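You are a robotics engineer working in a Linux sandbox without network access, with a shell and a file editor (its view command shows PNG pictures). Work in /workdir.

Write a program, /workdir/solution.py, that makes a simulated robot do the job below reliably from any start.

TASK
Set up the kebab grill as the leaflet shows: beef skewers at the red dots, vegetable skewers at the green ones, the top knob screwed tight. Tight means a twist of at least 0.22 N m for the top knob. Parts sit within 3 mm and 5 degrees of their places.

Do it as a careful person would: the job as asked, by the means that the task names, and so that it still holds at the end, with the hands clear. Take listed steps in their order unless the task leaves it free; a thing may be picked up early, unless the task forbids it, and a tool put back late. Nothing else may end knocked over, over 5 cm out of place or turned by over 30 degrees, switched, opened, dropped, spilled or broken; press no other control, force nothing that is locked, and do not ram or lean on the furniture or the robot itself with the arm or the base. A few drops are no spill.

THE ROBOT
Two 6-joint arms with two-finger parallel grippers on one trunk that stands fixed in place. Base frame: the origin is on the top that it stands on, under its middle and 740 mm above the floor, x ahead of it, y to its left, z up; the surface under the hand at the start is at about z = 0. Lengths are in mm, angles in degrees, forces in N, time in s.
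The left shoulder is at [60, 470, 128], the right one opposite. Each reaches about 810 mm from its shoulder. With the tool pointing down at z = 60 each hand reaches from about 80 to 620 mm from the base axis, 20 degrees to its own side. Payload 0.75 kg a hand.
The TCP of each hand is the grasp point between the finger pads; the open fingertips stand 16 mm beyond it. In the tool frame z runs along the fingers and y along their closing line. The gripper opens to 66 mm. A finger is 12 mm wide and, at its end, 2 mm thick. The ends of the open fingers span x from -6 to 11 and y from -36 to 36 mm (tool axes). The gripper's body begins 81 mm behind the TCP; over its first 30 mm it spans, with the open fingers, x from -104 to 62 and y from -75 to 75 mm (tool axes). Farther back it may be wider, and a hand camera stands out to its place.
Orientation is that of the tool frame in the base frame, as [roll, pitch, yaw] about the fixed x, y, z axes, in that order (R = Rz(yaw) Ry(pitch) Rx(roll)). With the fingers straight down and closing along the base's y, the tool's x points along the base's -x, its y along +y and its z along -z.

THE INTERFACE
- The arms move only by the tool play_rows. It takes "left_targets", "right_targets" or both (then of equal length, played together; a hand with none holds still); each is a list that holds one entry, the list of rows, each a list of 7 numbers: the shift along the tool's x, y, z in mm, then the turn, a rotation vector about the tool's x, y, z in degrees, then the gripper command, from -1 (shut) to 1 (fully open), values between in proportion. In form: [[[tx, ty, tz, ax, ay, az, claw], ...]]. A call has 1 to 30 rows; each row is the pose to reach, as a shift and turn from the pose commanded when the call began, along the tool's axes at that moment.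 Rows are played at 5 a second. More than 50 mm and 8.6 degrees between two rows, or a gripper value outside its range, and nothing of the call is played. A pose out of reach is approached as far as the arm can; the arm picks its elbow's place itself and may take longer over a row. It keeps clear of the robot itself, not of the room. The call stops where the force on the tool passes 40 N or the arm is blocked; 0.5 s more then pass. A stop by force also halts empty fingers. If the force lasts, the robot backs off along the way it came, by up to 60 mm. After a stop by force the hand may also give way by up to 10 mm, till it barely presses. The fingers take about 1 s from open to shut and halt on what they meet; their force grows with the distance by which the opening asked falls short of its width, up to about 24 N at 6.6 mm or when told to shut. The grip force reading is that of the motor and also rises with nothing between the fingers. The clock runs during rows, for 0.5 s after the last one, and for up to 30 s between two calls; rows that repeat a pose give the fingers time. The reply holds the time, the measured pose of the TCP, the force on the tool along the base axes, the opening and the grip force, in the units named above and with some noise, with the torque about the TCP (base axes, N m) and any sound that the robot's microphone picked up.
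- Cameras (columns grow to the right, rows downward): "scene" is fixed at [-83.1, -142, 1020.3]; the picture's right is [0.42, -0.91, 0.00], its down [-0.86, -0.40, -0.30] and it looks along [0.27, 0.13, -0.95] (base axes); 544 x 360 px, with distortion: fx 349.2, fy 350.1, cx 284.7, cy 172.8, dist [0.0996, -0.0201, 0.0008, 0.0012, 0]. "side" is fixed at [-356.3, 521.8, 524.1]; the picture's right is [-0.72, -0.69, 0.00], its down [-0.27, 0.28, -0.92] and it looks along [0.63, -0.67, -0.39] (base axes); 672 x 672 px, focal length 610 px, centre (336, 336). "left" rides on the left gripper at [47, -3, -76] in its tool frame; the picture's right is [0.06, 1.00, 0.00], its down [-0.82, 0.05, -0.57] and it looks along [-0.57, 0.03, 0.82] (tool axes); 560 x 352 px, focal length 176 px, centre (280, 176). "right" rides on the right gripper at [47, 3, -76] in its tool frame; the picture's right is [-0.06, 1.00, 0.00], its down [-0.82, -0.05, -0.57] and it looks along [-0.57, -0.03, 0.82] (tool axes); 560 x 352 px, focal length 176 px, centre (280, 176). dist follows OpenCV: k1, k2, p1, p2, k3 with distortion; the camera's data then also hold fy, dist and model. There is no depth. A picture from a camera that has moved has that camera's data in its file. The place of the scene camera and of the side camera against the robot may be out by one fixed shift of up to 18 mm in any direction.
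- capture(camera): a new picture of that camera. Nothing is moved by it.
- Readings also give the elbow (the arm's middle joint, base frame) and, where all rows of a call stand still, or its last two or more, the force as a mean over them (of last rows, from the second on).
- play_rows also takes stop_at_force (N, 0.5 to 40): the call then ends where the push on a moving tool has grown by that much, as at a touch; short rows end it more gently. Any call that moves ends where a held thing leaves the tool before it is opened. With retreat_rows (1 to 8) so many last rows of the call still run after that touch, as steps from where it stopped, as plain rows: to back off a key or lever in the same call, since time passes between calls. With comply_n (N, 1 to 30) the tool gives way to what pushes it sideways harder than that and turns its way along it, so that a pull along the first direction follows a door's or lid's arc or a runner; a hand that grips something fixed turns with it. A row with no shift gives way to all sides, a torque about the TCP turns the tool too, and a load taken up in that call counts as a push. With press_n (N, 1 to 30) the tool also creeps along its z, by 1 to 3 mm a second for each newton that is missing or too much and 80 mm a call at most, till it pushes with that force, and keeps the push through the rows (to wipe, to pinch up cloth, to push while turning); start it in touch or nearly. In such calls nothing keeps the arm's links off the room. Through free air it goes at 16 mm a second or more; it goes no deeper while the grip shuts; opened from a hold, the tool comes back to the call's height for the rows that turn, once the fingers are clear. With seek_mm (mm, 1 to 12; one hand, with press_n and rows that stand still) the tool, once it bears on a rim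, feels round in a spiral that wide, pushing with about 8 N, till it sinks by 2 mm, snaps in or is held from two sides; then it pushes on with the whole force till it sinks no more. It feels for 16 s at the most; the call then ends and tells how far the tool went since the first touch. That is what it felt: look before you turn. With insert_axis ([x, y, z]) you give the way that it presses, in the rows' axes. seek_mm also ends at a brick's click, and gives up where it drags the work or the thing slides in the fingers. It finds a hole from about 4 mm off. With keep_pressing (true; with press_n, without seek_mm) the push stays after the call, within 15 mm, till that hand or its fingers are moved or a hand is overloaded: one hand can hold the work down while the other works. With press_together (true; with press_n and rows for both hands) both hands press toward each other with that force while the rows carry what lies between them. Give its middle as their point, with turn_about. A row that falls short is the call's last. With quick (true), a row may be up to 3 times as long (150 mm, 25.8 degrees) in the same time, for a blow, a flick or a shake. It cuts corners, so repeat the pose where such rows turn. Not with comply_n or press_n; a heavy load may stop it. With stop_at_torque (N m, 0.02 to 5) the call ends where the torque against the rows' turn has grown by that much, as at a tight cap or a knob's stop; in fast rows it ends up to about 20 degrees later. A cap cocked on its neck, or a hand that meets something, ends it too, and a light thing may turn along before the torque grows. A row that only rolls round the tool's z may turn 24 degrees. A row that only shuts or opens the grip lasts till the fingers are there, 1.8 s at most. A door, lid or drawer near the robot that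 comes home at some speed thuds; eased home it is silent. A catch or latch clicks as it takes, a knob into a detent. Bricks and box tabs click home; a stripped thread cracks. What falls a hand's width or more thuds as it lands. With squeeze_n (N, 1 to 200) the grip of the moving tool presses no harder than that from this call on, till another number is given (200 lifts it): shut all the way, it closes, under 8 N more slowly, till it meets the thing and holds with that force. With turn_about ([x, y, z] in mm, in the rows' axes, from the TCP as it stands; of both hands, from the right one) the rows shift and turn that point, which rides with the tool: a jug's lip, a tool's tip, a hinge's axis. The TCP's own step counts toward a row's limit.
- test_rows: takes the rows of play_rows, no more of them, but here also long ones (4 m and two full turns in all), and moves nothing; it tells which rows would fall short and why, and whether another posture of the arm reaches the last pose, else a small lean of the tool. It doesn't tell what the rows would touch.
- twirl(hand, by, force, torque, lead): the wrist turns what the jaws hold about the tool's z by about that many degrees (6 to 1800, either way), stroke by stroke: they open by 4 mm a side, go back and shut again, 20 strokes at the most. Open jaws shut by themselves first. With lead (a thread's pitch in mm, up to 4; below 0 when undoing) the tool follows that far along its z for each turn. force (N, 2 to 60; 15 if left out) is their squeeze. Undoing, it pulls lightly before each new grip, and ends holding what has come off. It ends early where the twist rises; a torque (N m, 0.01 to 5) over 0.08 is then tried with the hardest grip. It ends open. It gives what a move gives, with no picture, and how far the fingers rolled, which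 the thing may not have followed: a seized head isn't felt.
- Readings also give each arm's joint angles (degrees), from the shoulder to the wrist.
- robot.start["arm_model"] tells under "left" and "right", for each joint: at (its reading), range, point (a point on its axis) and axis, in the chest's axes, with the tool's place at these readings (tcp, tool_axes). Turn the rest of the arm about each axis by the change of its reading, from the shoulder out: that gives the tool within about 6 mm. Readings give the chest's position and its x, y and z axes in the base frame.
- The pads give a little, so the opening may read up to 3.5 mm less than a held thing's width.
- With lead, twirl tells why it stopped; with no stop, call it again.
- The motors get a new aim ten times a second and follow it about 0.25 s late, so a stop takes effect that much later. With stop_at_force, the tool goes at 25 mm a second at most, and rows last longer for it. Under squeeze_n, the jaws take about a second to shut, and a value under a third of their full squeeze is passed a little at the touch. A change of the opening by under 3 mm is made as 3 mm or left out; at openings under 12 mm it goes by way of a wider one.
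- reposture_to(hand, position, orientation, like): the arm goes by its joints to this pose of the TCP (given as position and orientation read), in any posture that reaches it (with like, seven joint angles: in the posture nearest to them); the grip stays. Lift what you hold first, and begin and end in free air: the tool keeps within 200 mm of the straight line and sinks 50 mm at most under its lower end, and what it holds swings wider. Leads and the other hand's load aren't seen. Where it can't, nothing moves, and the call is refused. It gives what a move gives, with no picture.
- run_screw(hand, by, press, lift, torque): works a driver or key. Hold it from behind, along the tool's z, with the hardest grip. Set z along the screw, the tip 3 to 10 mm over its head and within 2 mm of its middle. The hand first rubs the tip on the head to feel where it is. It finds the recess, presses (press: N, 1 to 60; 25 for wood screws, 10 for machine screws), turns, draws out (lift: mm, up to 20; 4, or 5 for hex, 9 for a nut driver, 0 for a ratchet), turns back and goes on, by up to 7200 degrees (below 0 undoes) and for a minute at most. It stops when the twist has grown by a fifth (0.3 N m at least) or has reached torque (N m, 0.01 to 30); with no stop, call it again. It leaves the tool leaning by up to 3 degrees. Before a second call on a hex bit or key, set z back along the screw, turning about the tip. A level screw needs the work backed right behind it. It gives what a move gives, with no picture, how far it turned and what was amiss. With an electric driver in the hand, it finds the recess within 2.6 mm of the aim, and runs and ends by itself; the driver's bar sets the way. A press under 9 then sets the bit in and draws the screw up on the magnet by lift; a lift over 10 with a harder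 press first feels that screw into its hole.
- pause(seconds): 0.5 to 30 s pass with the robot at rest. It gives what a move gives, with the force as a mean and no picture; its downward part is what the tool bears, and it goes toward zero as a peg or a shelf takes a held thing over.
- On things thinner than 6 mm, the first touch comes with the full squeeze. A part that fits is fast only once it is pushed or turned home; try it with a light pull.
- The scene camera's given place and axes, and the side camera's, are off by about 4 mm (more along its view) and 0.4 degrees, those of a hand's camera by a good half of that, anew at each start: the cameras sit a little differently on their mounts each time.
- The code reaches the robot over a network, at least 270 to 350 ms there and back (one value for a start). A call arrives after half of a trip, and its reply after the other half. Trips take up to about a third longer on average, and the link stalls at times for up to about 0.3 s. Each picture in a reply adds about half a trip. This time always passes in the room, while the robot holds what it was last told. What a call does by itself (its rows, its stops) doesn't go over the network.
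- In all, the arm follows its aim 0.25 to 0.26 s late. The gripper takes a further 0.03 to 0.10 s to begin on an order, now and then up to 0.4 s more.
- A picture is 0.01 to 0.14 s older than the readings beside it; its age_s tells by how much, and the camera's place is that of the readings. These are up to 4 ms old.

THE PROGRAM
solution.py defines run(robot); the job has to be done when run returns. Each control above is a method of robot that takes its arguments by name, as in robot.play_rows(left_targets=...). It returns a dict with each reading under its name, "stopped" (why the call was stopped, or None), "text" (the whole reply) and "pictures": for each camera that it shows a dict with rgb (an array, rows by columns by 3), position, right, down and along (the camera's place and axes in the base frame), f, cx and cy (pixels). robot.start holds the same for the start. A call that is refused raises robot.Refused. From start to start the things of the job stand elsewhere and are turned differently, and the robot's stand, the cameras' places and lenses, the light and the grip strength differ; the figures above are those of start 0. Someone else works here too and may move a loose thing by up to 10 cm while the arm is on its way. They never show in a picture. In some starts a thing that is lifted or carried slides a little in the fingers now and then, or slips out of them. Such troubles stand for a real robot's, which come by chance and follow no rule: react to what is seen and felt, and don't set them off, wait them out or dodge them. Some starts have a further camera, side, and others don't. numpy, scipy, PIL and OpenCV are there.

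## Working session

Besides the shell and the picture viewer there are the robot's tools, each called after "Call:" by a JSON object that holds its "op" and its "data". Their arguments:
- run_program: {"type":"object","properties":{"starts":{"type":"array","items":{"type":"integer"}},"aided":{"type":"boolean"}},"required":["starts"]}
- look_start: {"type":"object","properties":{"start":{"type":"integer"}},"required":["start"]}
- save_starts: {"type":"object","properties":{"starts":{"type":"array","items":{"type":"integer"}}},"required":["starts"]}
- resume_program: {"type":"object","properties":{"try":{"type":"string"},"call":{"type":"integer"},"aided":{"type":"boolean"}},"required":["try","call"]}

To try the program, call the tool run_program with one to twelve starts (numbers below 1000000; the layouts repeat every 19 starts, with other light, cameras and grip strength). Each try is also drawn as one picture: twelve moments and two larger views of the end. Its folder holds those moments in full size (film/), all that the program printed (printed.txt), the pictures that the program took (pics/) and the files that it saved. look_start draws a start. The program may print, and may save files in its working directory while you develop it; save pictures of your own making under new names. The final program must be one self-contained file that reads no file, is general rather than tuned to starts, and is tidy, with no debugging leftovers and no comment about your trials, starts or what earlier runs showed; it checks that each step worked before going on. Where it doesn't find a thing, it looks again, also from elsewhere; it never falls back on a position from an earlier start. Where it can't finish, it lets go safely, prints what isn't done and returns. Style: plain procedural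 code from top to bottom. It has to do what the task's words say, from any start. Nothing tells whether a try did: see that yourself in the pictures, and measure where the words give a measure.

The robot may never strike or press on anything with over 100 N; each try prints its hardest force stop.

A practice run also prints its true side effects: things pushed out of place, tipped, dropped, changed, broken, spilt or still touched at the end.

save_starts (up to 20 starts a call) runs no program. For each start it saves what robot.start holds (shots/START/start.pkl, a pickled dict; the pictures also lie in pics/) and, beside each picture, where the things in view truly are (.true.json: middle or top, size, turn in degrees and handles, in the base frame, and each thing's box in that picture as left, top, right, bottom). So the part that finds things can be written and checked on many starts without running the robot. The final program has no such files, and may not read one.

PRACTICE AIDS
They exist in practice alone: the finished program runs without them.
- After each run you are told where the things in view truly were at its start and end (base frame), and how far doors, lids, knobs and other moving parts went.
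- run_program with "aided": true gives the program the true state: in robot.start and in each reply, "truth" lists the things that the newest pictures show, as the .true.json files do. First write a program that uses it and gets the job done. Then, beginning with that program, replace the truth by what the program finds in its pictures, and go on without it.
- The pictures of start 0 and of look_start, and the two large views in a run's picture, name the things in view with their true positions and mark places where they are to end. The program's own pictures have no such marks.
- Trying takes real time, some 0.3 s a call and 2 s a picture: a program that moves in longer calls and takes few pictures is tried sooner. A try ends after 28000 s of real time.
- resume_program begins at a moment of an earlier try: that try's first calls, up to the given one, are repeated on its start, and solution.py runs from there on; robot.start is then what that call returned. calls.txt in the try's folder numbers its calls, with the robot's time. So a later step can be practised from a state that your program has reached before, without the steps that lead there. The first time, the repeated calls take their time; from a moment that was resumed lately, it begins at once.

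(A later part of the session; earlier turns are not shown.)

```bash
cd /workdir && cat src/c_see.py src/d_move.py
```

```text
# ---------------------------------------------------------------- pictures and edge fitting

RED, LIGHT, COOL = np.array([1.0, -1, 0]), np.array([0.3, 0.4, 0.3]), np.array([-1.0, 0, 1])


def make_view(picture):
    u, _, vt = np.linalg.svd(np.array([picture["right"], picture["down"], picture["along"]], float).T)
    rgb = np.asarray(picture["rgb"], np.float32)
    return {"rgb": rgb, "T": frame(picture["position"], u @ vt), "dist": picture.get("dist"),
            "f": np.array([picture["f"], picture.get("fy", picture["f"])]),
            "c": np.array([picture["cx"], picture["cy"]]) - 0.5, "open": np.ones(rgb.shape[:2], np.float32)}


def project(view, P, T=None):
    T = view["T"] if T is None else T
    C = (np.asarray(P, float) - T[:3, 3]) @ T[:3, :3]
    n = np.clip(C[..., :2] / np.maximum(C[..., 2:], 1e-3), -30, 30)
    if view["dist"] is not None:
        k1, k2, p1, p2, k3 = view["dist"]
        x, y = n[..., 0], n[..., 1]
        r = np.minimum(x * x + y * y, 1.9)
        g = 1 + r * (k1 + r * (k2 + r * k3))
        n = np.stack([x * g + 2 * p1 * x * y + p2 * (r + 2 * x * x), y * g + p1 * (r + 2 * y * y) + 2 * p2 * x * y], -1)
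    return n * view["f"] + view["c"]


def sample(image, uv):
    flat = uv.reshape(-1, 2).astype(np.float32)
    padded = np.concatenate([flat, np.zeros((1024 - len(flat) % 1024, 2), np.float32)]).reshape(-1, 1024, 2)
    values = cv2.remap(image, padded, None, cv2.INTER_LINEAR, borderMode=cv2.BORDER_CONSTANT)
    return values.reshape((-1,) + image.shape[2:])[:len(flat)].reshape(uv.shape[:-1] + image.shape[2:])


def cover(view, P, grow=2, T=None):
    """Marks what lies behind the convex hull of the points as unseen."""
    hull = cv2.convexHull(np.round(project(view, P, T)).astype(np.int32))
    cv2.fillConvexPoly(view["open"], hull, 0)
    cv2.polylines(view["open"], [hull], True, 0, 2 * grow + 1)


def cover_fingers(view, mount, opening):
    for s in (-1, 1):
        rings = [[[x, s * (opening / 2 + y), z] for x in (-w, w) for y in (0, t)]
                 for z, w, t in ((16, 6, 2), (-46, 30, 26), (-66, 22, 26))]
        cover(view, rings[0] + rings[1], 4, mount)
        cover(view, rings[1] + rings[2], 8, mount)


def unblocked(eye, P, rows):
    """Whether the sight lines to the points miss the upright cylinders."""
    rows = np.asarray(rows, float).reshape(-1, 5)
    d, o = (P - eye)[:, None], eye[:2] - rows[:, :2]
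    a, b = (d[..., :2] ** 2).sum(-1) + 1e-9, (d[..., :2] * o).sum(-1)
    square = b * b - a * ((o * o).sum(-1) - rows[:, 2] ** 2)
    root, dz = np.sqrt(np.maximum(square, 0)), np.where(np.abs(d[..., 2]) < 1e-6, 1e-6, d[..., 2])
    t0, t1 = (rows[:, 3] - eye[2]) / dz, (rows[:, 4] - eye[2]) / dz
    enter = np.maximum(np.maximum((-b - root) / a, np.minimum(t0, t1)), 0)
    leave = np.minimum(np.minimum((-b + root) / a, np.maximum(t0, t1)), 1)
    return ~((square > 0) & ((leave - enter) * norm(d, axis=-1) > 1.5)).any(1)


def ring(r, z, n, colour=None, at=(0, 0), side=0, eye=None):
    """Edge points of a level circle as rows of place, tangent, outward direction and the colour that falls outward."""
    a = (np.arange(n) + 0.5) * 2 * np.pi / n
    rows = np.hstack([polar(r, a, z) + [at[0], at[1], 0], polar(1, a + np.pi / 2), polar(1, a),
                      np.tile(np.zeros(3) if colour is None else colour, (n, 1))])
    return rows[side * ((eye - rows[:, :3]) * rows[:, 6:9]).sum(1) > 0] if side else rows


def flanks(r, z0, z1, n, eye, colour=None, at=(0, 0)):
    """Edge points on the two outlines of an upright cylinder, as seen from the eye."""
    d = eye[:2] - at
    n = n if norm(d) > 1.1 * r else 0
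    a = np.repeat(bearing(d) + np.array([-1, 1]) * np.arccos(min(r / norm(d), 1)), n)
    return np.hstack([polar(r, a, np.tile(np.linspace(z0, z1, n), 2)) + [at[0], at[1], 0], np.tile(UP, (2 * n, 1)), polar(1, a),
                      np.tile(np.zeros(3) if colour is None else colour, (2 * n, 1))])


def edge_profiles(view, T, edges, reach):
    """Picture places, outward normals and edge strength along these normals; T is the camera in the edges' frame."""
    uv, ahead, outside = project(view, edges[:, :3] + 0.2 * np.stack([0 * edges[:, :3], edges[:, 3:6], edges[:, 6:9]]), T)
    along = unit(ahead - uv)
    normal = along[:, ::-1] * [1, -1]
    normal *= np.where(((outside - uv) * normal).sum(1) < 0, -1, 1)[:, None]
    steps = np.arange(-reach - 1, reach + 1.1, 0.5)
    line = uv[:, None] + steps[:, None] * normal[:, None]
    profile = sum(sample(view["rgb"], line + k * along[:, None]) for k in (-0.8, 0, 0.8)) / 3
    fall = profile[:, :-2] - profile[:, 2:]
    strength = np.where(edges[:, 9:].any(1)[:, None], (fall * edges[:, None, 9:]).sum(-1), norm(fall, axis=-1) / 1.7)
    return uv, normal, strength * (ndimage.minimum_filter1d(sample(view["open"], line), 5)[:, 1:-1] > 0.99)


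def find_edges(view, T, edges, reach, least=3.0):
    """The edges that were found, where they are in the picture, their normals and weights."""
    uv, normal, strength = edge_profiles(view, T, edges, reach)
    steps = np.arange(-reach - 0.5, reach + 0.6, 0.5)
    mid, low, high = strength[:, 1:-1], strength[:, :-2], strength[:, 2:]
    peaks = np.where((mid >= low) & (mid > high) & (low != 0) & (high != 0), mid, 0)
    k = np.argmax(peaks * np.exp(-0.5 * (steps[1:-1] / (0.7 * reach)) ** 2), 1)
    i = np.arange(len(k))
    offset = steps[1:-1][k] + 0.25 * (low - high)[i, k] / np.minimum((low + high - 2 * mid)[i, k], -1e-6)
    good = peaks[i, k] > least
    return edges[good], (uv + offset[:, None] * normal)[good], normal[good], np.minimum(peaks[i, k] / (4 * least), 1)[good]


def fit(shots, x0, spread, reaches=(3, 2, 1.5, 1.5), noise=0.35):
    """Fits x so that model edges meet those of the pictures.

    A shot is a view, a function of x that gives the camera in the model's frame, and a function of that camera
    that gives the edges. Returns x, its information matrix, the share of the edges in view that agree, and how many are in view."""
    x, spread = np.array(x0, float), np.array(spread, float)
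    for reach in reaches:
        found, total = [], 0
        for view, camera, model in shots:
            edges = model(camera(x))
            edges = edges[sample(view["open"], project(view, edges[:, :3], camera(x))) > 0.99]
            total += len(edges)
            if len(edges):
                found.append((view, camera) + find_edges(view, camera(x), edges, reach))
        if sum(len(f[2]) for f in found) < 6:
            return x, np.zeros((len(x), len(x))), 0.0, total
        weight = np.concatenate([f[5] for f in found])

        def miss(x):
            return np.concatenate([((project(v, e[:, :3], camera(x)) - uv) * n).sum(1) for v, camera, e, uv, n, _ in found])

        r = miss(x)
        J = np.stack([(miss(x + step) - r) * 100 for step in np.diag(spread / 100)], 1)
        u = np.zeros(len(x))
        for _ in range(6):
            w = weight / (1 + ((r + J @ u) / (0.3 * reach)) ** 2) ** 2 / noise ** 2
            H = (J.T * w) @ J
            u = -np.linalg.solve(H + np.eye(len(x)), J.T @ (w * r) + (x - x0) / spread)
        x = x + u * spread
    return x, H / np.outer(spread, spread), (np.abs(miss(x)) < 0.7).sum() / total, total


def best_shift(view, T, edges, reach):
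    """The shift of the picture, in pixels, at which it shows most of the edges, and how well it shows them."""
    edges = edges[sample(view["open"], project(view, edges[:, :3], T)) > 0.99]
    if len(edges) < 6:
        return np.zeros(2), 0.0
    uv, normal, _ = edge_profiles(view, T, edges, 0)
    smooth = cv2.GaussianBlur(view["rgb"], (0, 0), 1.2)
    slope = np.stack([cv2.Sobel(smooth, -1, 1, 0), cv2.Sobel(smooth, -1, 0, 1)], -1) / -8
    slope = np.pad(slope * view["open"][..., None, None], ((reach, reach), (reach, reach), (0, 0), (0, 0)))
    score = np.zeros((2 * reach + 1, 2 * reach + 1))
    for (u, v), n, colour in zip(np.round(uv).astype(int), normal, edges[:, 9:]):
        fall = slope[v:v + 2 * reach + 1, u:u + 2 * reach + 1] @ n
        s = np.maximum(fall @ colour, 0) if colour.any() else norm(fall, axis=-1) / 1.7
        score += s / (s + 6)
    return np.array(np.unravel_index(np.argmax(score), score.shape))[::-1] - reach, score.max() / len(edges)


def swing(view, T, point, shift):
    """The small turn of the camera that moves the point by that shift in the picture."""
    uv = project(view, point, T)
    a, b = (unit(np.r_[(p - view["c"]) / view["f"], 1]) for p in (uv, uv + shift))
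    return np.cross(b, a)
# ---------------------------------------------------------------- moving

bot = {}
FULL, NOTHING = 66.0, np.zeros((0, 4))
PARK = {"left": rad([10, -45, 105, 0, 95, 0]), "right": rad([-10, -45, 105, 0, 95, 0])}
GIVE = rad([0, 0.18, 0.19, 0.85, 0.55, 0])
STICK = rad([0.25, 0.22, 0.42, 0.15, 0.08, 0.25])


def trouble(why):
    raise RuntimeError(why)


def note_reply(reply):
    bot["reply"] = reply
    for h, arm in arms.items():
        arm["q"] = ik(h, read_pose(reply, h)) + arm["offset"]
        arm["T"] = fk(h, arm["q"])
        arm["opening"] = reply[h + "_opening"]


def call(name, **arguments):
    try:
        reply = getattr(bot["robot"], name)(**arguments)
    except bot["robot"].Refused as why:
        trouble("a call was refused: %s" % why)
    note_reply(reply)
    return reply


def weight_torques(h, q):
    elbow, wrist, _, _, _, R = chain(h, q)
    masses = ((0.8, 0.35 * SHOULDER[h] + 0.65 * elbow, 2), (0.32, 0.67 * elbow + 0.33 * wrist, 3),
              (0.41, 0.15 * elbow + 0.85 * wrist, 4), (0.67, wrist + 98 * R[:, 2] - 8 * R[:, 0], 6))
    return sum(-0.00981 * m * jacobian(h, q, p)[2] * (np.arange(6) < n) for m, p, n in masses)


def motor_aim(h, q):
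    """What the motors must be told for the joints to get to q, against sag and friction."""
    arm = arms[h]
    arm["way"] = np.clip(arm["way"] + (q - arm["goal"]) / rad(0.12), -1, 1)
    arm["goal"] = q
    load = weight_torques(h, q)
    return q - arm["offset"] - GIVE * load + arm["way"] * (STICK + [0, rad(0.065) * abs(load[1]), 0, 0, 0, 0]) + arm["trim"]


def play(h, qs, opening=None, **options):
    """Plays joint angles as rows; the grip goes to the opening, or stays. True if a stop that was asked for ended it."""
    arm = arms[h]
    arm["grip"] = arm["grip"] if opening is None else float(np.clip(2 * opening / FULL - 1, -1, 1))
    poses = fk(h, np.array([motor_aim(h, q) for q in qs]))
    steps = inv(arm["told"]) @ poses
    rows = np.c_[steps[:, :3, 3], deg(rotvec(steps[:, :3, :3])), np.full(len(steps), arm["grip"])]
    reply = call("play_rows", **{h + "_targets": [rows.tolist()]}, **options)
    arm["told"] = poses[-1]
    if reply["stopped"]:
        forget_aim(h)
        if not options or "left the tool" in reply["stopped"]:
            trouble("a move was " + reply["stopped"])
    return bool(reply["stopped"])


def forget_aim(h):
    """After a stop the motors' aim is known only roughly."""
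    arm = arms[h]
    arm.update(goal=arm["q"], way=np.zeros(6), trim=np.zeros(6), sure=False)
    arm["told"] = fk(h, motor_aim(h, arm["q"]))


def renew_aim(h):
    """Gives the motors a known aim where the arm stands, which must be in free air."""
    forget_aim(h)
    T = arms[h]["told"]
    call("reposture_to", hand=h, position=T[:3, 3].tolist(),
         orientation=Rotation.from_matrix(T[:3, :3]).as_euler("xyz", degrees=True).tolist())
    arms[h]["sure"] = True


def follow(h, path, pace=1.0, **options):
    """Moves along rows of joint angles, with soft starts and stops."""
    T = fk(h, path)
    cost = np.maximum.reduce([norm(np.diff(T[:, :3, 3], axis=0), axis=1) / 33, np.abs(np.diff(path, axis=0)).max(1) / rad(8),
                              norm(rotvec(np.swapaxes(T[:-1, :3, :3], 1, 2) @ T[1:, :3, :3]), axis=1) / rad(6.2)])
    s = np.r_[0, np.cumsum(cost / pace + 1e-9)]
    calls = int(np.ceil(s[-1] / 25))
    for i in range(calls):
        length = s[-1] / calls
        n = int(np.ceil(length)) + (2 if length > 1.5 else 0)
        w = np.minimum(np.minimum(np.arange(n), np.arange(n)[::-1]) + 1, 3)
        t = (i + np.cumsum(w) / w.sum()) * length
        if play(h, np.stack([np.interp(t, s, path[:, j]) for j in range(6)], 1), **options):
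            return True
    return False


def line(h, A, B, step=4.0):
    """Joint angles along the straight way between two tool poses."""
    spin = rotvec(B[:3, :3] @ A[:3, :3].T)
    t = np.linspace(0, 1, int(max(norm(B[:3, 3] - A[:3, 3]), 150 * norm(spin)) / step) + 2)[:, None]
    return ik(h, frame(A[:3, 3] + t * (B[:3, 3] - A[:3, 3]), Rotation.from_rotvec(t * spin).as_matrix() @ A[:3, :3]))


def glide(h, T, pace=0.4):
    follow(h, line(h, fk(h, arms[h]["goal"]), T), pace)


def raised(T, dz):
    return frame([0, 0, dz]) @ T


def miss_at(h, point):
    """How far a point of the tool is from where it was sent."""
    return apply(fk(h, arms[h]["goal"]), point) - apply(arms[h]["T"], point)


def trim_wrist(h, point, gain=0.7):
    """Has the next rows cancel the level miss of a point of the tool, mostly by the wrist, whose joints stick least."""
    arm = arms[h]
    ease = np.array([0.12, 0.05, 0.05, 1, 1, 0.3])
    J = jacobian(h, arm["q"], apply(arm["T"], point))
    J = np.vstack([J[:2], 0.1 * J[2:3], 25 * J[3:]]) * ease
    arm["trim"] = arm["trim"] + gain * ease * np.linalg.solve(J.T @ J + 400 * np.eye(6), J[:2].T @ miss_at(h, point)[:2])


def settle(h, point=(0, 0, 0), within=1.0, tries=5):
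    """Repeats the aim with corrections till a point of the tool is where it was sent."""
    arm = arms[h]
    for _ in range(tries):
        miss, lag = miss_at(h, point), arm["goal"] - arm["q"]
        if norm(miss) > 12 or norm(miss[:2]) < within and abs(miss[2]) < 2.5:
            break
        far = np.abs(lag) > rad(0.25)
        if far.any() and (norm(miss[:2]) > 3 or abs(miss[2]) > 2.5):
            arm["trim"] = np.clip(arm["trim"] + 0.6 * lag * far * (arm["way"] * np.sign(lag) > 0.5), -0.015, 0.015)
            arm["way"] = np.where(far, np.sign(lag), arm["way"])
        else:
            trim_wrist(h, point)
        play(h, [arm["goal"]])


def travel(h, q, margin=20.0, level=False):
    """Moves to the joint angles on a clear path; False if there is none."""
    arm = arms[h]
    if not arm["sure"] or norm(miss_at(h, (0, 0, 0))) > 10:
        renew_aim(h)
    path = level_path(h, fk(h, q), margin) if level else free_path(h, q, margin)
    if path is None:
        return False
    arm["trim"] = np.zeros(6)
    follow(h, path, 0.7 if len(arm["load"]) else 1.0)
    return True


def set_grip(h, opening, rows=1):
    play(h, [arms[h]["goal"]] * rows, opening)


def park(h):
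    if np.abs(arms[h]["goal"] - PARK[h]).max() > 0.02 and not (travel(h, PARK[h], 25) or travel(h, PARK[h], 12)):
        trouble("the %s arm has no clear way back" % h)


def look(camera):
    """A new picture with the poses of both hands; in that of a hand its fingers are marked as unseen."""
    view = make_view(bot["robot"].capture(camera=camera)["pictures"][camera])
    view["tools"] = {h: arms[h]["T"] for h in HANDS}
    if camera == "scene":
        view["T"] = bot["scene shift"] @ view["T"]
    else:
        arm = arms[camera]
        view.update(hand=camera, read=ik(camera, view["T"] @ inv(arm["given mount"])))
        place_view(view)
        cover_fingers(view, arm["mount"], arm["opening"])
    return view


def place_view(view):
    arm = arms[view["hand"]]
    view["tool"] = fk(view["hand"], view["read"] + arm["offset"])
    view["T"] = view["tool"] @ arm["mount"]


def viewpoints(h, target, eyes, dip=14.0):
    """Joint angles that put the hand's camera at the eyes, rolled at random, with the target that far above the picture's middle."""
    ahead = unit(target - eyes)
    R = turn(2, bearing(ahead)) @ turn(1, np.arccos(ahead[:, 2])) @ turn(2, dice.uniform(-np.pi, np.pi, len(eyes))) @ turn(0, rad(-dip))
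    return ik(h, frame(eyes, R) @ inv(arms[h]["mount"]))


def peer(h, P, walls, distances, rises, liking=lambda way: 1.0):
    """Takes the hand to where its camera sees the points past the walls, and gives its picture; None if it finds no such place."""
    arm, middle, n = arms[h], P.mean(0), 4000
    far, rise = dice.uniform(*distances, n), rad(dice.uniform(*rises, n))
    ways = polar(np.cos(rise), dice.uniform(-np.pi, np.pi, n), np.sin(rise))
    qs = viewpoints(h, middle, middle + far[:, None] * ways, dice.uniform(-25, 20, n))
    keep = np.flatnonzero(joint_room(h, qs) > 3)[:900]
    qs, far, ways, blank = qs[keep], far[keep], ways[keep], arm["blank"]
    cameras, walls = fk(h, qs) @ arm["mount"], np.vstack([walls, arm_posts(OTHER[h])])
    seen = sample(blank["open"], project(blank, apply(inv(cameras), P), np.eye(4))) > 0.99
    seen = np.array([(row & unblocked(T[:3, 3], P, walls)).mean() for row, T in zip(seen, cameras)])
    worth = seen ** 4 * liking(ways) / far / (1 + 0.05 * np.abs(qs - arm["q"]).sum(1))
    if arm["opening"] < FULL - 4 and clearance(h, arm["q"], hand_balls(FULL))[0] > 5:
        set_grip(h, FULL)
    best = np.argsort(-worth)[:250]
    for k in best[(seen[best] > 0.6) & (clearance(h, qs[best]) > 22)][:3]:
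        if travel(h, qs[k]):
            log("peer", h, seen[k], far[k], ways[k], float(np.mean(liking(ways[k:k + 1]))))
            return look(h)
    return None


def wake(robot):
    bot.update({"robot": robot, "scene shift": np.eye(4), "busy": None})
    cv2.setNumThreads(1)
    for h, arm in arms.items():
        blank = make_view(robot.start["pictures"][h])
        mount = inv(read_pose(robot.start, h)) @ blank["T"]
        cover_fingers(blank, mount, FULL - 6)
        blank["open"] = cv2.erode(blank["open"], np.ones((15, 15)), borderValue=0)
        del blank["rgb"]
        arm.update({"blank": blank, "given mount": mount, "mount": mount, "offset": np.zeros(6), "load": NOTHING, "grip": 1.0})
    note_reply(robot.start)
    for h in HANDS:
        forget_aim(h)
```

```bash
cd /workdir && cat src/e_cal.py src/f_parts.py
```

```text
# ---------------------------------------------------------------- the base, and setting the arms right against it

PLATE, RIM, DOTS, PEGS, POST_TOP, STUD_TOP = 45.0, 101.0, 93.9, 60.0, 220.0, 254.0
grill = {"T": np.eye(4), "on": {"post": [[0, 0, 12, 0, POST_TOP]]}}


def base_edges(T, dots=True):
    eye = T[:3, 3]
    edges = [ring(RIM + 0.2, PLATE, 90, LIGHT, side=1, eye=eye), ring(RIM - 0.3, PLATE, 90, 0.7 * COOL + 0.6 * LIGHT, side=-1, eye=eye)]
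    if len(grill["on"]) == 1:
        edges += [flanks(12, 60, 205, 12, eye), ring(12, PLATE, 16, side=1, eye=eye)]
    if dots:
        edges += [ring(5.4, PLATE, 14, RED * (1.5 if k % 2 else -1.5), polar(DOTS, k * np.pi / 3)) for k in range(6)]
    edges = np.vstack(edges)
    return edges[unblocked(eye, edges[:, :3], np.vstack(list(grill["on"].values())) - [0, 0, 0.2, 0, 0])]


def dot_angle(view, T):
    """How far the green dots are turned from the base's x axis."""
    a = rad(np.arange(360))
    uv = project(view, polar(np.array([[DOTS - 2], [DOTS], [DOTS + 2]]), a, PLATE), T)
    seen = sample(view["open"], uv) > 0.99
    red = sample(view["rgb"], uv) @ RED
    red = np.clip((red - np.median(red[seen] if seen.any() else 0)) * seen, -25, 25).sum(0).reshape(3, 120).sum(0)
    return wrap(rad(np.argmax(ndimage.uniform_filter1d(np.roll(red, 60) - red, 6, mode="wrap"))), rad(120))


def sight_base(view, guess, rough):
    """The camera's pose against the base and how sure it is, from one picture; None if the base isn't seen."""
    start, middle, best = inv(guess) @ view["T"], np.array([0, 0, PLATE]), (0.55, None)
    spread = [15, 15, 15, 0.08, 0.08, 0.08]
    for roll in rad([0, -4, 4, -8, 8] if rough else [0]):
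        T = start
        if rough:
            T = T @ nudge(np.r_[0, 0, 0, roll * unit(apply(inv(T), middle))])
            T = T @ nudge(np.r_[0, 0, 0, swing(view, T, middle, best_shift(view, T, base_edges(T, False), 36)[0])])
            T = T @ nudge(fit([(view, lambda x: T @ nudge(x), lambda C: base_edges(C, False))], np.zeros(6), spread, (8, 6, 4, 3, 2))[0])
            T = frame(R=turn(2, -dot_angle(view, T))) @ T
        x, H, share, _ = fit([(view, lambda x: T @ nudge(x), base_edges)], np.zeros(6), spread)
        if share > best[0]:
            doubt = 2 * np.linalg.inv(H + np.diag(np.power(spread, -2.0))) + np.diag([0.09] * 3 + [2e-6] * 3)
            best = (share, (T @ nudge(x), np.linalg.inv(np.linalg.cholesky(doubt))))
        if share > 0.75:
            break
    return best[1]


def correct_arm(h, offset, mount):
    arms[h].update(goal=arms[h]["goal"] + offset - arms[h]["offset"], offset=offset, mount=mount)
    note_reply(bot["reply"])


def solve_arms(views, guess):
    """Joint offsets, camera mounts and the base's place that fit all sights of the base; returns the misfit of each."""
    spread = np.r_[25, 25, 3, 2.0, np.tile(np.r_[rad([1.5, 0.5, 0.6, 3, 3, 3]), 2, 2, 2, rad([0.25] * 3)], 2)]

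    def unpack(u):
        x = u * spread
        return guess @ nudge(np.r_[x[:3], 0, 0, x[3]]), {
            h: (p[:6], arms[h]["given mount"] @ nudge(p[6:])) for h, p in zip(HANDS, x[4:].reshape(2, 12))}

    def misfit(u):
        B, own = unpack(u)
        E = np.array([inv(B @ v["sight"][0]) @ fk(v["hand"], v["read"] + own[v["hand"]][0]) @ own[v["hand"]][1] for v in views])
        return np.einsum("kij,kj->ki", np.array([v["sight"][1] for v in views]), np.c_[E[:, :3, 3], rotvec(E[:, :3, :3])])

    u = least_squares(lambda u: np.r_[misfit(u).ravel(), u], np.zeros(28), max_nfev=8).x
    u = least_squares(lambda u: np.r_[misfit(u).ravel(), u], u, loss="soft_l1", f_scale=2, max_nfev=12).x
    grill["T"], own = unpack(u)
    for h in HANDS:
        correct_arm(h, *own[h])
    for view in views:
        place_view(view)
    return np.sqrt((misfit(u) ** 2).mean(1))


def mark_base(room=0.0):
    rows = np.array([[0, 0, 103, 0, PLATE], [0, 0, 4, 0, STUD_TOP]] + [[*polar(PEGS, k * np.pi / 3)[:2], 4, 0, PLATE + 13] for k in range(6)], float)
    for name, group in [("base", rows), *grill["on"].items()]:
        group = np.array(group, float)
        posts[name] = np.c_[apply(grill["T"], group[:, :3] * [1, 1, 0])[:, :2], group[:, 2] + room, group[:, 3:] + grill["T"][2, 3]]


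def calibrate(count=7):
    """Looks at the base from many sides with both hands, to learn where the hands truly are; None if the base doesn't stay put."""
    views, guess = [], grill["T"]
    for h in HANDS:
        taken, misses = [], 0
        while len(taken) < count and misses < 4:
            sure = len(taken) >= 3
            middle = apply(grill["T"], [0, 0, PLATE + 25])
            qs = viewpoints(h, middle, middle + polar(dice.uniform(50, 230, 400), dice.uniform(-np.pi, np.pi, 400), dice.uniform(130 if sure else 230, 330, 400)))
            qs = qs[clearance(h, qs) > (28 if sure else 36)]
            novelty = norm((qs[:, None] - np.array(taken or [arms[h]["q"]])) * [2, 1.5, 1.5, 1, 1.5, 0.5], axis=-1).min(1)
            misses += 1
            if not len(qs) or not travel(h, qs[np.argmax(novelty) if taken else np.argmin(novelty)], 24 if sure else 30):
                continue
            view = look(h)
            view["sight"] = sight_base(view, grill["T"], True)
            if view["sight"] is None:
                continue
            off = norm((view["T"] @ inv(view["sight"][0]))[:3, 3] - grill["T"][:3, 3])
            log("sight", h, off)
            if off > (90, 70, 45, 30)[min(len(taken), 3)]:
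                break
            misses -= 1
            taken.append(arms[h]["q"])
            views.append(view)
            solve_arms(views, guess)
            mark_base(0 if len(views) > 2 else 15)
        park(h)
        at = spot_base(add_shades(look("scene")))
        if len(taken) < 5 or at is None or norm((at - guess[:3, 3])[:2]) > 8:
            return None
    for view in views:
        view["sight"] = sight_base(view, grill["T"], False) or view["sight"]
    misfit = solve_arms(views, guess)
    log("misfit", misfit)
    mark_base()
    return views if np.median(misfit) < 3 else None


# ---------------------------------------------------------------- the parts and how they look

SKEWERS = ("beef skewer", "vegetable skewer")
SHAPES = {"collar": [[28, 0, 10], [20, 0, 20]], "guard": [[23, 0, 164]], "cup": [[26, 0, 13], [10, 0, 42]],
          "star": [[73, 0, 4], [13, 0, 16]], "knob": [[17, 0, 22]], **{k: [[2, 0, 30], [19, 30, 150], [5, 150, 190]] for k in SKEWERS}}
PIECES = {SKEWERS[0]: ((40, 62), (69, 91), (98, 120), (127, 149)), SKEWERS[1]: ((40, 58), (76, 99), (116, 140))}
IN_RACK = 12.0
parts = []


def outline(edges, eye):
    """The edges that lie on the outline of a convex body."""
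    normal = unit(np.cross(edges[:, 3:6], edges[:, :3] - eye))
    normal *= np.where((normal * edges[:, 6:9]).sum(1) < 0, -1, 1)[:, None]
    return edges[((normal @ edges[:, :3].T).max(1) - (normal * edges[:, :3]).sum(1)) < 0.15]


def part_edges(kind, T):
    """The edges of a part that a camera at T in its frame can see."""
    eye, solid = T[:3, 3], [[0, 0, 0.1, 0, 0.1]]
    above = eye[2] > 13 + 0.4 * norm(eye[:2])
    if kind == "collar":
        edges = [ring(27.9, 10.7, 48), ring(18.1, 21, 32), ring(12.3, 21, 28), ring(28, -0.5, 48, side=int(above), eye=eye),
                 ring(12.3, 0, 28), flanks(28, 2, 8, 3, eye), flanks(20.2, 12, 17, 4, eye)]
        solid = [[0, 0, 19, 0.1, 19], [0, 0, 27, 1, 10]]
    elif kind == "guard":
        edges = [flanks(22.4, 152, 162, 4, eye), flanks(22.5, 4, 145, 18, eye)]
        edges += [ring(22.5, z, 36, side=1, eye=eye) for z in (0, 13.5, 56.5, 104, 150.5)]
        if eye[2] > 164 + 0.2 * norm(eye[:2]):
            edges += [ring(22.4, 164, 44), ring(20.8, 164, 44)] + [ring(22.2, z, 36, side=-1, eye=eye) for z in (60, 108.2)]
        else:
            edges += [ring(22.5, z, 36, side=1, eye=eye) for z in (60, 107.5, 164)]
    elif kind == "cup":
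        edges = [ring(26.2, 13.5, 44), ring(9.2, 42, 28), ring(4.8, 42, 20), flanks(10, 15, 38, 5 if above else 9, eye)]
        edges += [ring(24.6, 13.5, 52), ring(20.4, 2.6, 44, side=-1, eye=eye)] if above else [ring(21.5, 0, 40), ring(3.7, 0, 14)]
        solid = [[0, 0, 9, 0.5, 41]] + [[0, 0, 20.5, 0.5, 13], [0, 0, 23.5, 7, 13]] * (not above)
    elif kind == "star":
        edges = [ring(12.7, 16, 24), ring(4.6, 16, 12)]
        for a in np.arange(6) * np.pi / 3:
            edges += [ring(12.2, 3.4, 12, at=polar(PEGS, a)[:2]), ring(9.2, 3.4, 12, at=polar(PEGS, a)[:2])]
            edges += [[np.r_[polar(r, a, 3.6) + polar(3.7, a + s), polar(1, a), polar(1, a + s), 0, 0, 0]]
                      for r in (20, 28, 36, 44) for s in (-np.pi / 2, np.pi / 2)]
        solid = [[0, 0, 12, 0, 15]]
    elif kind == "knob":
        hull = [ring(r, z, 50, -LIGHT) for r, z in ((13.2, 21.4), (16.3, 15.8), (16.3, 6.1), (8, 0))]
        edges = [outline(np.vstack(hull + [flanks(16.3, 8, 14, 3, eye, -LIGHT)]), eye)]
        edges += [ring(13.2, 21.4, 40)] if above else [ring(4, 0, 16), ring(8, 0, 16)] if eye[2] < -40 else []
    else:
        colour = RED if kind == SKEWERS[0] else -RED
        hull = [ring(r, z, 24, colour) for r, z in ((2, 190), (4.7, 183.5), (4.7, 156.5), (3.4, 154.5))]
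        edges = [outline(np.vstack(hull + [flanks(4.7, 159, 181, 8, eye, colour)]), eye)]
    edges = np.vstack(edges)
    return edges[unblocked(eye, edges[:, :3], solid)]


def edge_scores(view, edges, poses):
    """How well the picture shows the edges, for each of their poses against the camera."""
    if "slope" not in view:
        smooth = cv2.GaussianBlur(view["rgb"], (0, 0), 1.0)
        view["slope"] = [cv2.Sobel(smooth, -1, *d) / -8 for d in ((1, 0), (0, 1))]
    edges, scores = np.float32(edges), []
    coloured = edges[:, 9:].any(1)
    for T in np.array_split(np.float32(poses), 1 + len(poses) * len(edges) // 30000):
        (x, y, z), tangent, outward = (np.moveaxis(T[:, :3, :3] @ edges[:, k:k + 3].T + (k == 0) * T[:, :3, 3:], 1, 0) for k in (0, 3, 6))
        x, y = x / np.maximum(z, 1), y / np.maximum(z, 1)
        ax, ay = tangent[0] - x * tangent[2], tangent[1] - y * tangent[2]
        scale = np.copysign(1 / (np.hypot(ax, ay) + 1e-6), (outward[0] - x * outward[2]) * ay - (outward[1] - y * outward[2]) * ax)
        ax, ay = (ax * scale)[..., None], (ay * scale)[..., None]
        uv = np.stack([x, y], -1) * np.float32(view["f"]) + np.float32(view["c"])
        gx, gy = (sample(g, uv) for g in view["slope"])
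        fall, stray = gx * ay - gy * ax, gx * ax + gy * ay
        size, noise, tint = (np.einsum("...i,...i", a, b) for a, b in ((fall, fall), (stray, stray), (fall, edges[:, 9:])))
        s = np.where(coloured, tint, np.sqrt(size) / 1.7) - np.sqrt(noise) / 1.7
        seen = sample(view["open"], uv) > 0.99
        scores.append((seen * s / (np.abs(s) + 2)).sum(1) / np.maximum(seen.sum(1), 0.6 * len(edges) + 1))
    return np.concatenate(scores)


def walls_round(T):
    """The upright cylinders that may hide a part at this pose."""
    rows = np.vstack([group for group in posts.values()]).astype(float)
    return rows[(norm(rows[:, :2] - T[:2, 3], axis=1) > 25) & (rows[:, 4] > T[2, 3] + 3)]


def best_fit(views, model, poses, score, cost, middle, spread, tries):
    """Refines the best-scoring poses of a part about a point of its axis; returns the winner and the share of its edges that agree."""
    probes = apply(poses, middle * UP + 25 * np.vstack([np.eye(3), -np.eye(3)]))
    apart = norm(probes[0].mean(0) - views[0]["T"][:3, 3]) / 55
    score, best = score - cost, (0.0, poses[np.argmin(cost)], 0.0)
    for _ in range(tries):
        k = np.argmax(score)
        pivot, doubt = spread(poses[k])
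        P = frame(probes[k].mean(0), pivot)
        rest = inv(poses[k]) @ P
        shots = [(v, lambda u, v=v: rest @ inv(P @ nudge(u)) @ v["T"], lambda C, v=v: model(v, C)) for v in views]
        u, _, share, count = fit(shots, np.zeros(6), doubt)
        if share * count >= 12 and share - 2 * cost[k] > best[0]:
            best = share - 2 * cost[k], P @ nudge(u) @ inv(rest), share
        score[norm(probes - probes[k], axis=-1).max(1) < apart] = -9
    return best[1:]


def upright(T):
    return T[2, 2] > 0.99


def shifted(T, reach, step):
    """The pose moved to each point of a level grid."""
    shifts = np.arange(-(reach // step), reach // step + 1) * step
    return frame(np.stack(np.meshgrid(shifts, shifts, 0.0), -1).reshape(-1, 3) + T[:3, 3], T[:3, :3])


def locate(views, kind, starts, reach, rise=0.2, tries=4):
    """Looks for a part within reach of one or more supposed poses; returns its pose and the share of its edges that agree."""
    starts, middle = starts.reshape(-1, 4, 4), 172 if kind in SKEWERS else SHAPES[kind][-1][2] / 2
    if kind == "star":
        starts = (starts[:, None] @ frame(R=turn(2, rad(np.arange(-30, 30, 3) if reach > 9 else np.arange(-8, 9, 2))))).reshape(-1, 4, 4)
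    walls = walls_round(starts[0])

    def model(view, C):
        edges = part_edges(kind, C)
        return edges[unblocked(view["T"][:3, 3], apply(view["T"] @ inv(C), edges[:, :3]), walls)]

    def spread(T):
        tilt = 1e-4 if upright(T) else 0.01 if kind in SKEWERS else 0.04
        return np.eye(3), [3, 3, rise if upright(T) else 2, tilt, tilt, 1e-4 if upright(T) and kind != "star" else 0.06]

    step = min(norm(v["T"][:3, 3] - apply(starts[0], [0, 0, SHAPES[kind][-1][2]])) for v in views) / 100
    poses = np.array([shifted(T, reach, step) for T in starts])
    score = [np.mean([edge_scores(v, model(v, inv(T) @ v["T"]), inv(v["T"]) @ grid) for v in views], 0) for T, grid in zip(starts, poses)]
    cost = 0.014 / max(reach, 14) * norm(poses[..., :3, 3] - starts[:, None, :3, 3], axis=-1)
    return best_fit(views, model, poses.reshape(-1, 4, 4), np.ravel(score), cost.ravel(), middle, spread, tries)


def food_scores(view, kind, poses):
    """How well the red or green pieces in the picture suit a skewer at each of the poses."""
    u, z = np.meshgrid(np.arange(-20, 21, 2.5), np.arange(28, 150, 2.5))
    inside = np.any([(z > a) & (z < b) for a, b in PIECES[kind]], 0)
    weight = (np.where(inside, np.cos(u * np.pi / 25), -0.6 * (np.abs(u) < 11)) * (175 - z)).ravel()
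    image, scores = np.dstack([food_map(view, kind), view["open"]]), []
    for T in np.array_split(poses, 1 + len(poses) // 200):
        food, seen = np.moveaxis(sample(image, beside(view, T, u, z)), -1, 0)
        scores.append(food @ weight / np.maximum(seen @ np.maximum(weight, 0), 0.4 * np.maximum(weight, 0).sum()))
    return np.concatenate(scores)


def food_map(view, kind):
    r, g, b = np.moveaxis(np.log(view["rgb"] + 6), -1, 0)
    tint = np.minimum(r - g, r - 2 * g + b) if kind == SKEWERS[0] else 1.5 * np.minimum(g - r, g - b)
    return np.clip((tint - 0.15) / 0.3, 0, 1) * view["open"]


def beside(view, poses, u, z):
    """Picture places of points beside the axes of the poses, in planes that face the camera."""
    axis = poses[:, None, :3, 2]
    side = unit(np.cross(axis, view["T"][:3, 3] - poses[:, None, :3, 3]))
    return project(view, poses[:, None, :3, 3] + u.reshape(-1, 1) * side + z.reshape(-1, 1) * axis)


def rod_scores(view, poses):
    """How well the bare end of a skewer stands out at each of the poses."""
    u, z = np.meshgrid([-2.8, 0, 2.8], np.arange(6, 32, 1.5))
    left, rod, right = np.moveaxis(sample(view["rgb"], beside(view, poses, u, z)).reshape(len(poses), -1, 3, 3), 2, 0)
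    return norm(np.median(2 * rod - left - right, 1), axis=-1) - norm(np.median(left - right, 1), axis=-1)


def part_balls(kind):
    """Balls (x, y, z, radius) that fill a part."""
    rows = []
    for r, foot, top in SHAPES[kind]:
        size = min(r, max((top - foot) / 2, 4))
        heights = np.linspace(foot + size, top - size, min(int((top - foot) / size), 7)) if top - foot > 2.5 * size else [(foot + top) / 2]
        n = min(int(np.ceil(2 * np.pi * (r - size) / size)), 18)
        rows += [[*p, size] for z in heights for p in polar(r - size, np.linspace(0, 2 * np.pi, max(n, 1), endpoint=False), z)]
    return np.array(rows)


def mark_part(part):
    T = part["T"]
    if upright(T):
        posts[part["name"]] = np.array([[*T[:2, 3], r, T[2, 3] + foot, T[2, 3] + top] for r, foot, top in SHAPES[part["kind"]]])
    else:
        balls = part_balls(part["kind"])
        posts[part["name"]] = np.array([[x, y, r, z - r, z + r] for (x, y, z), r in zip(apply(T, balls[:, :3]), balls[:, 3])])


def add_part(kind, T):
    name = "%s %d" % (kind, 1 + sum(p["kind"] == kind for p in parts))
    parts.append({"kind": kind, "name": name, "T": T, "placed": False, "touches": 0})
    mark_part(parts[-1])
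    return parts[-1]
```

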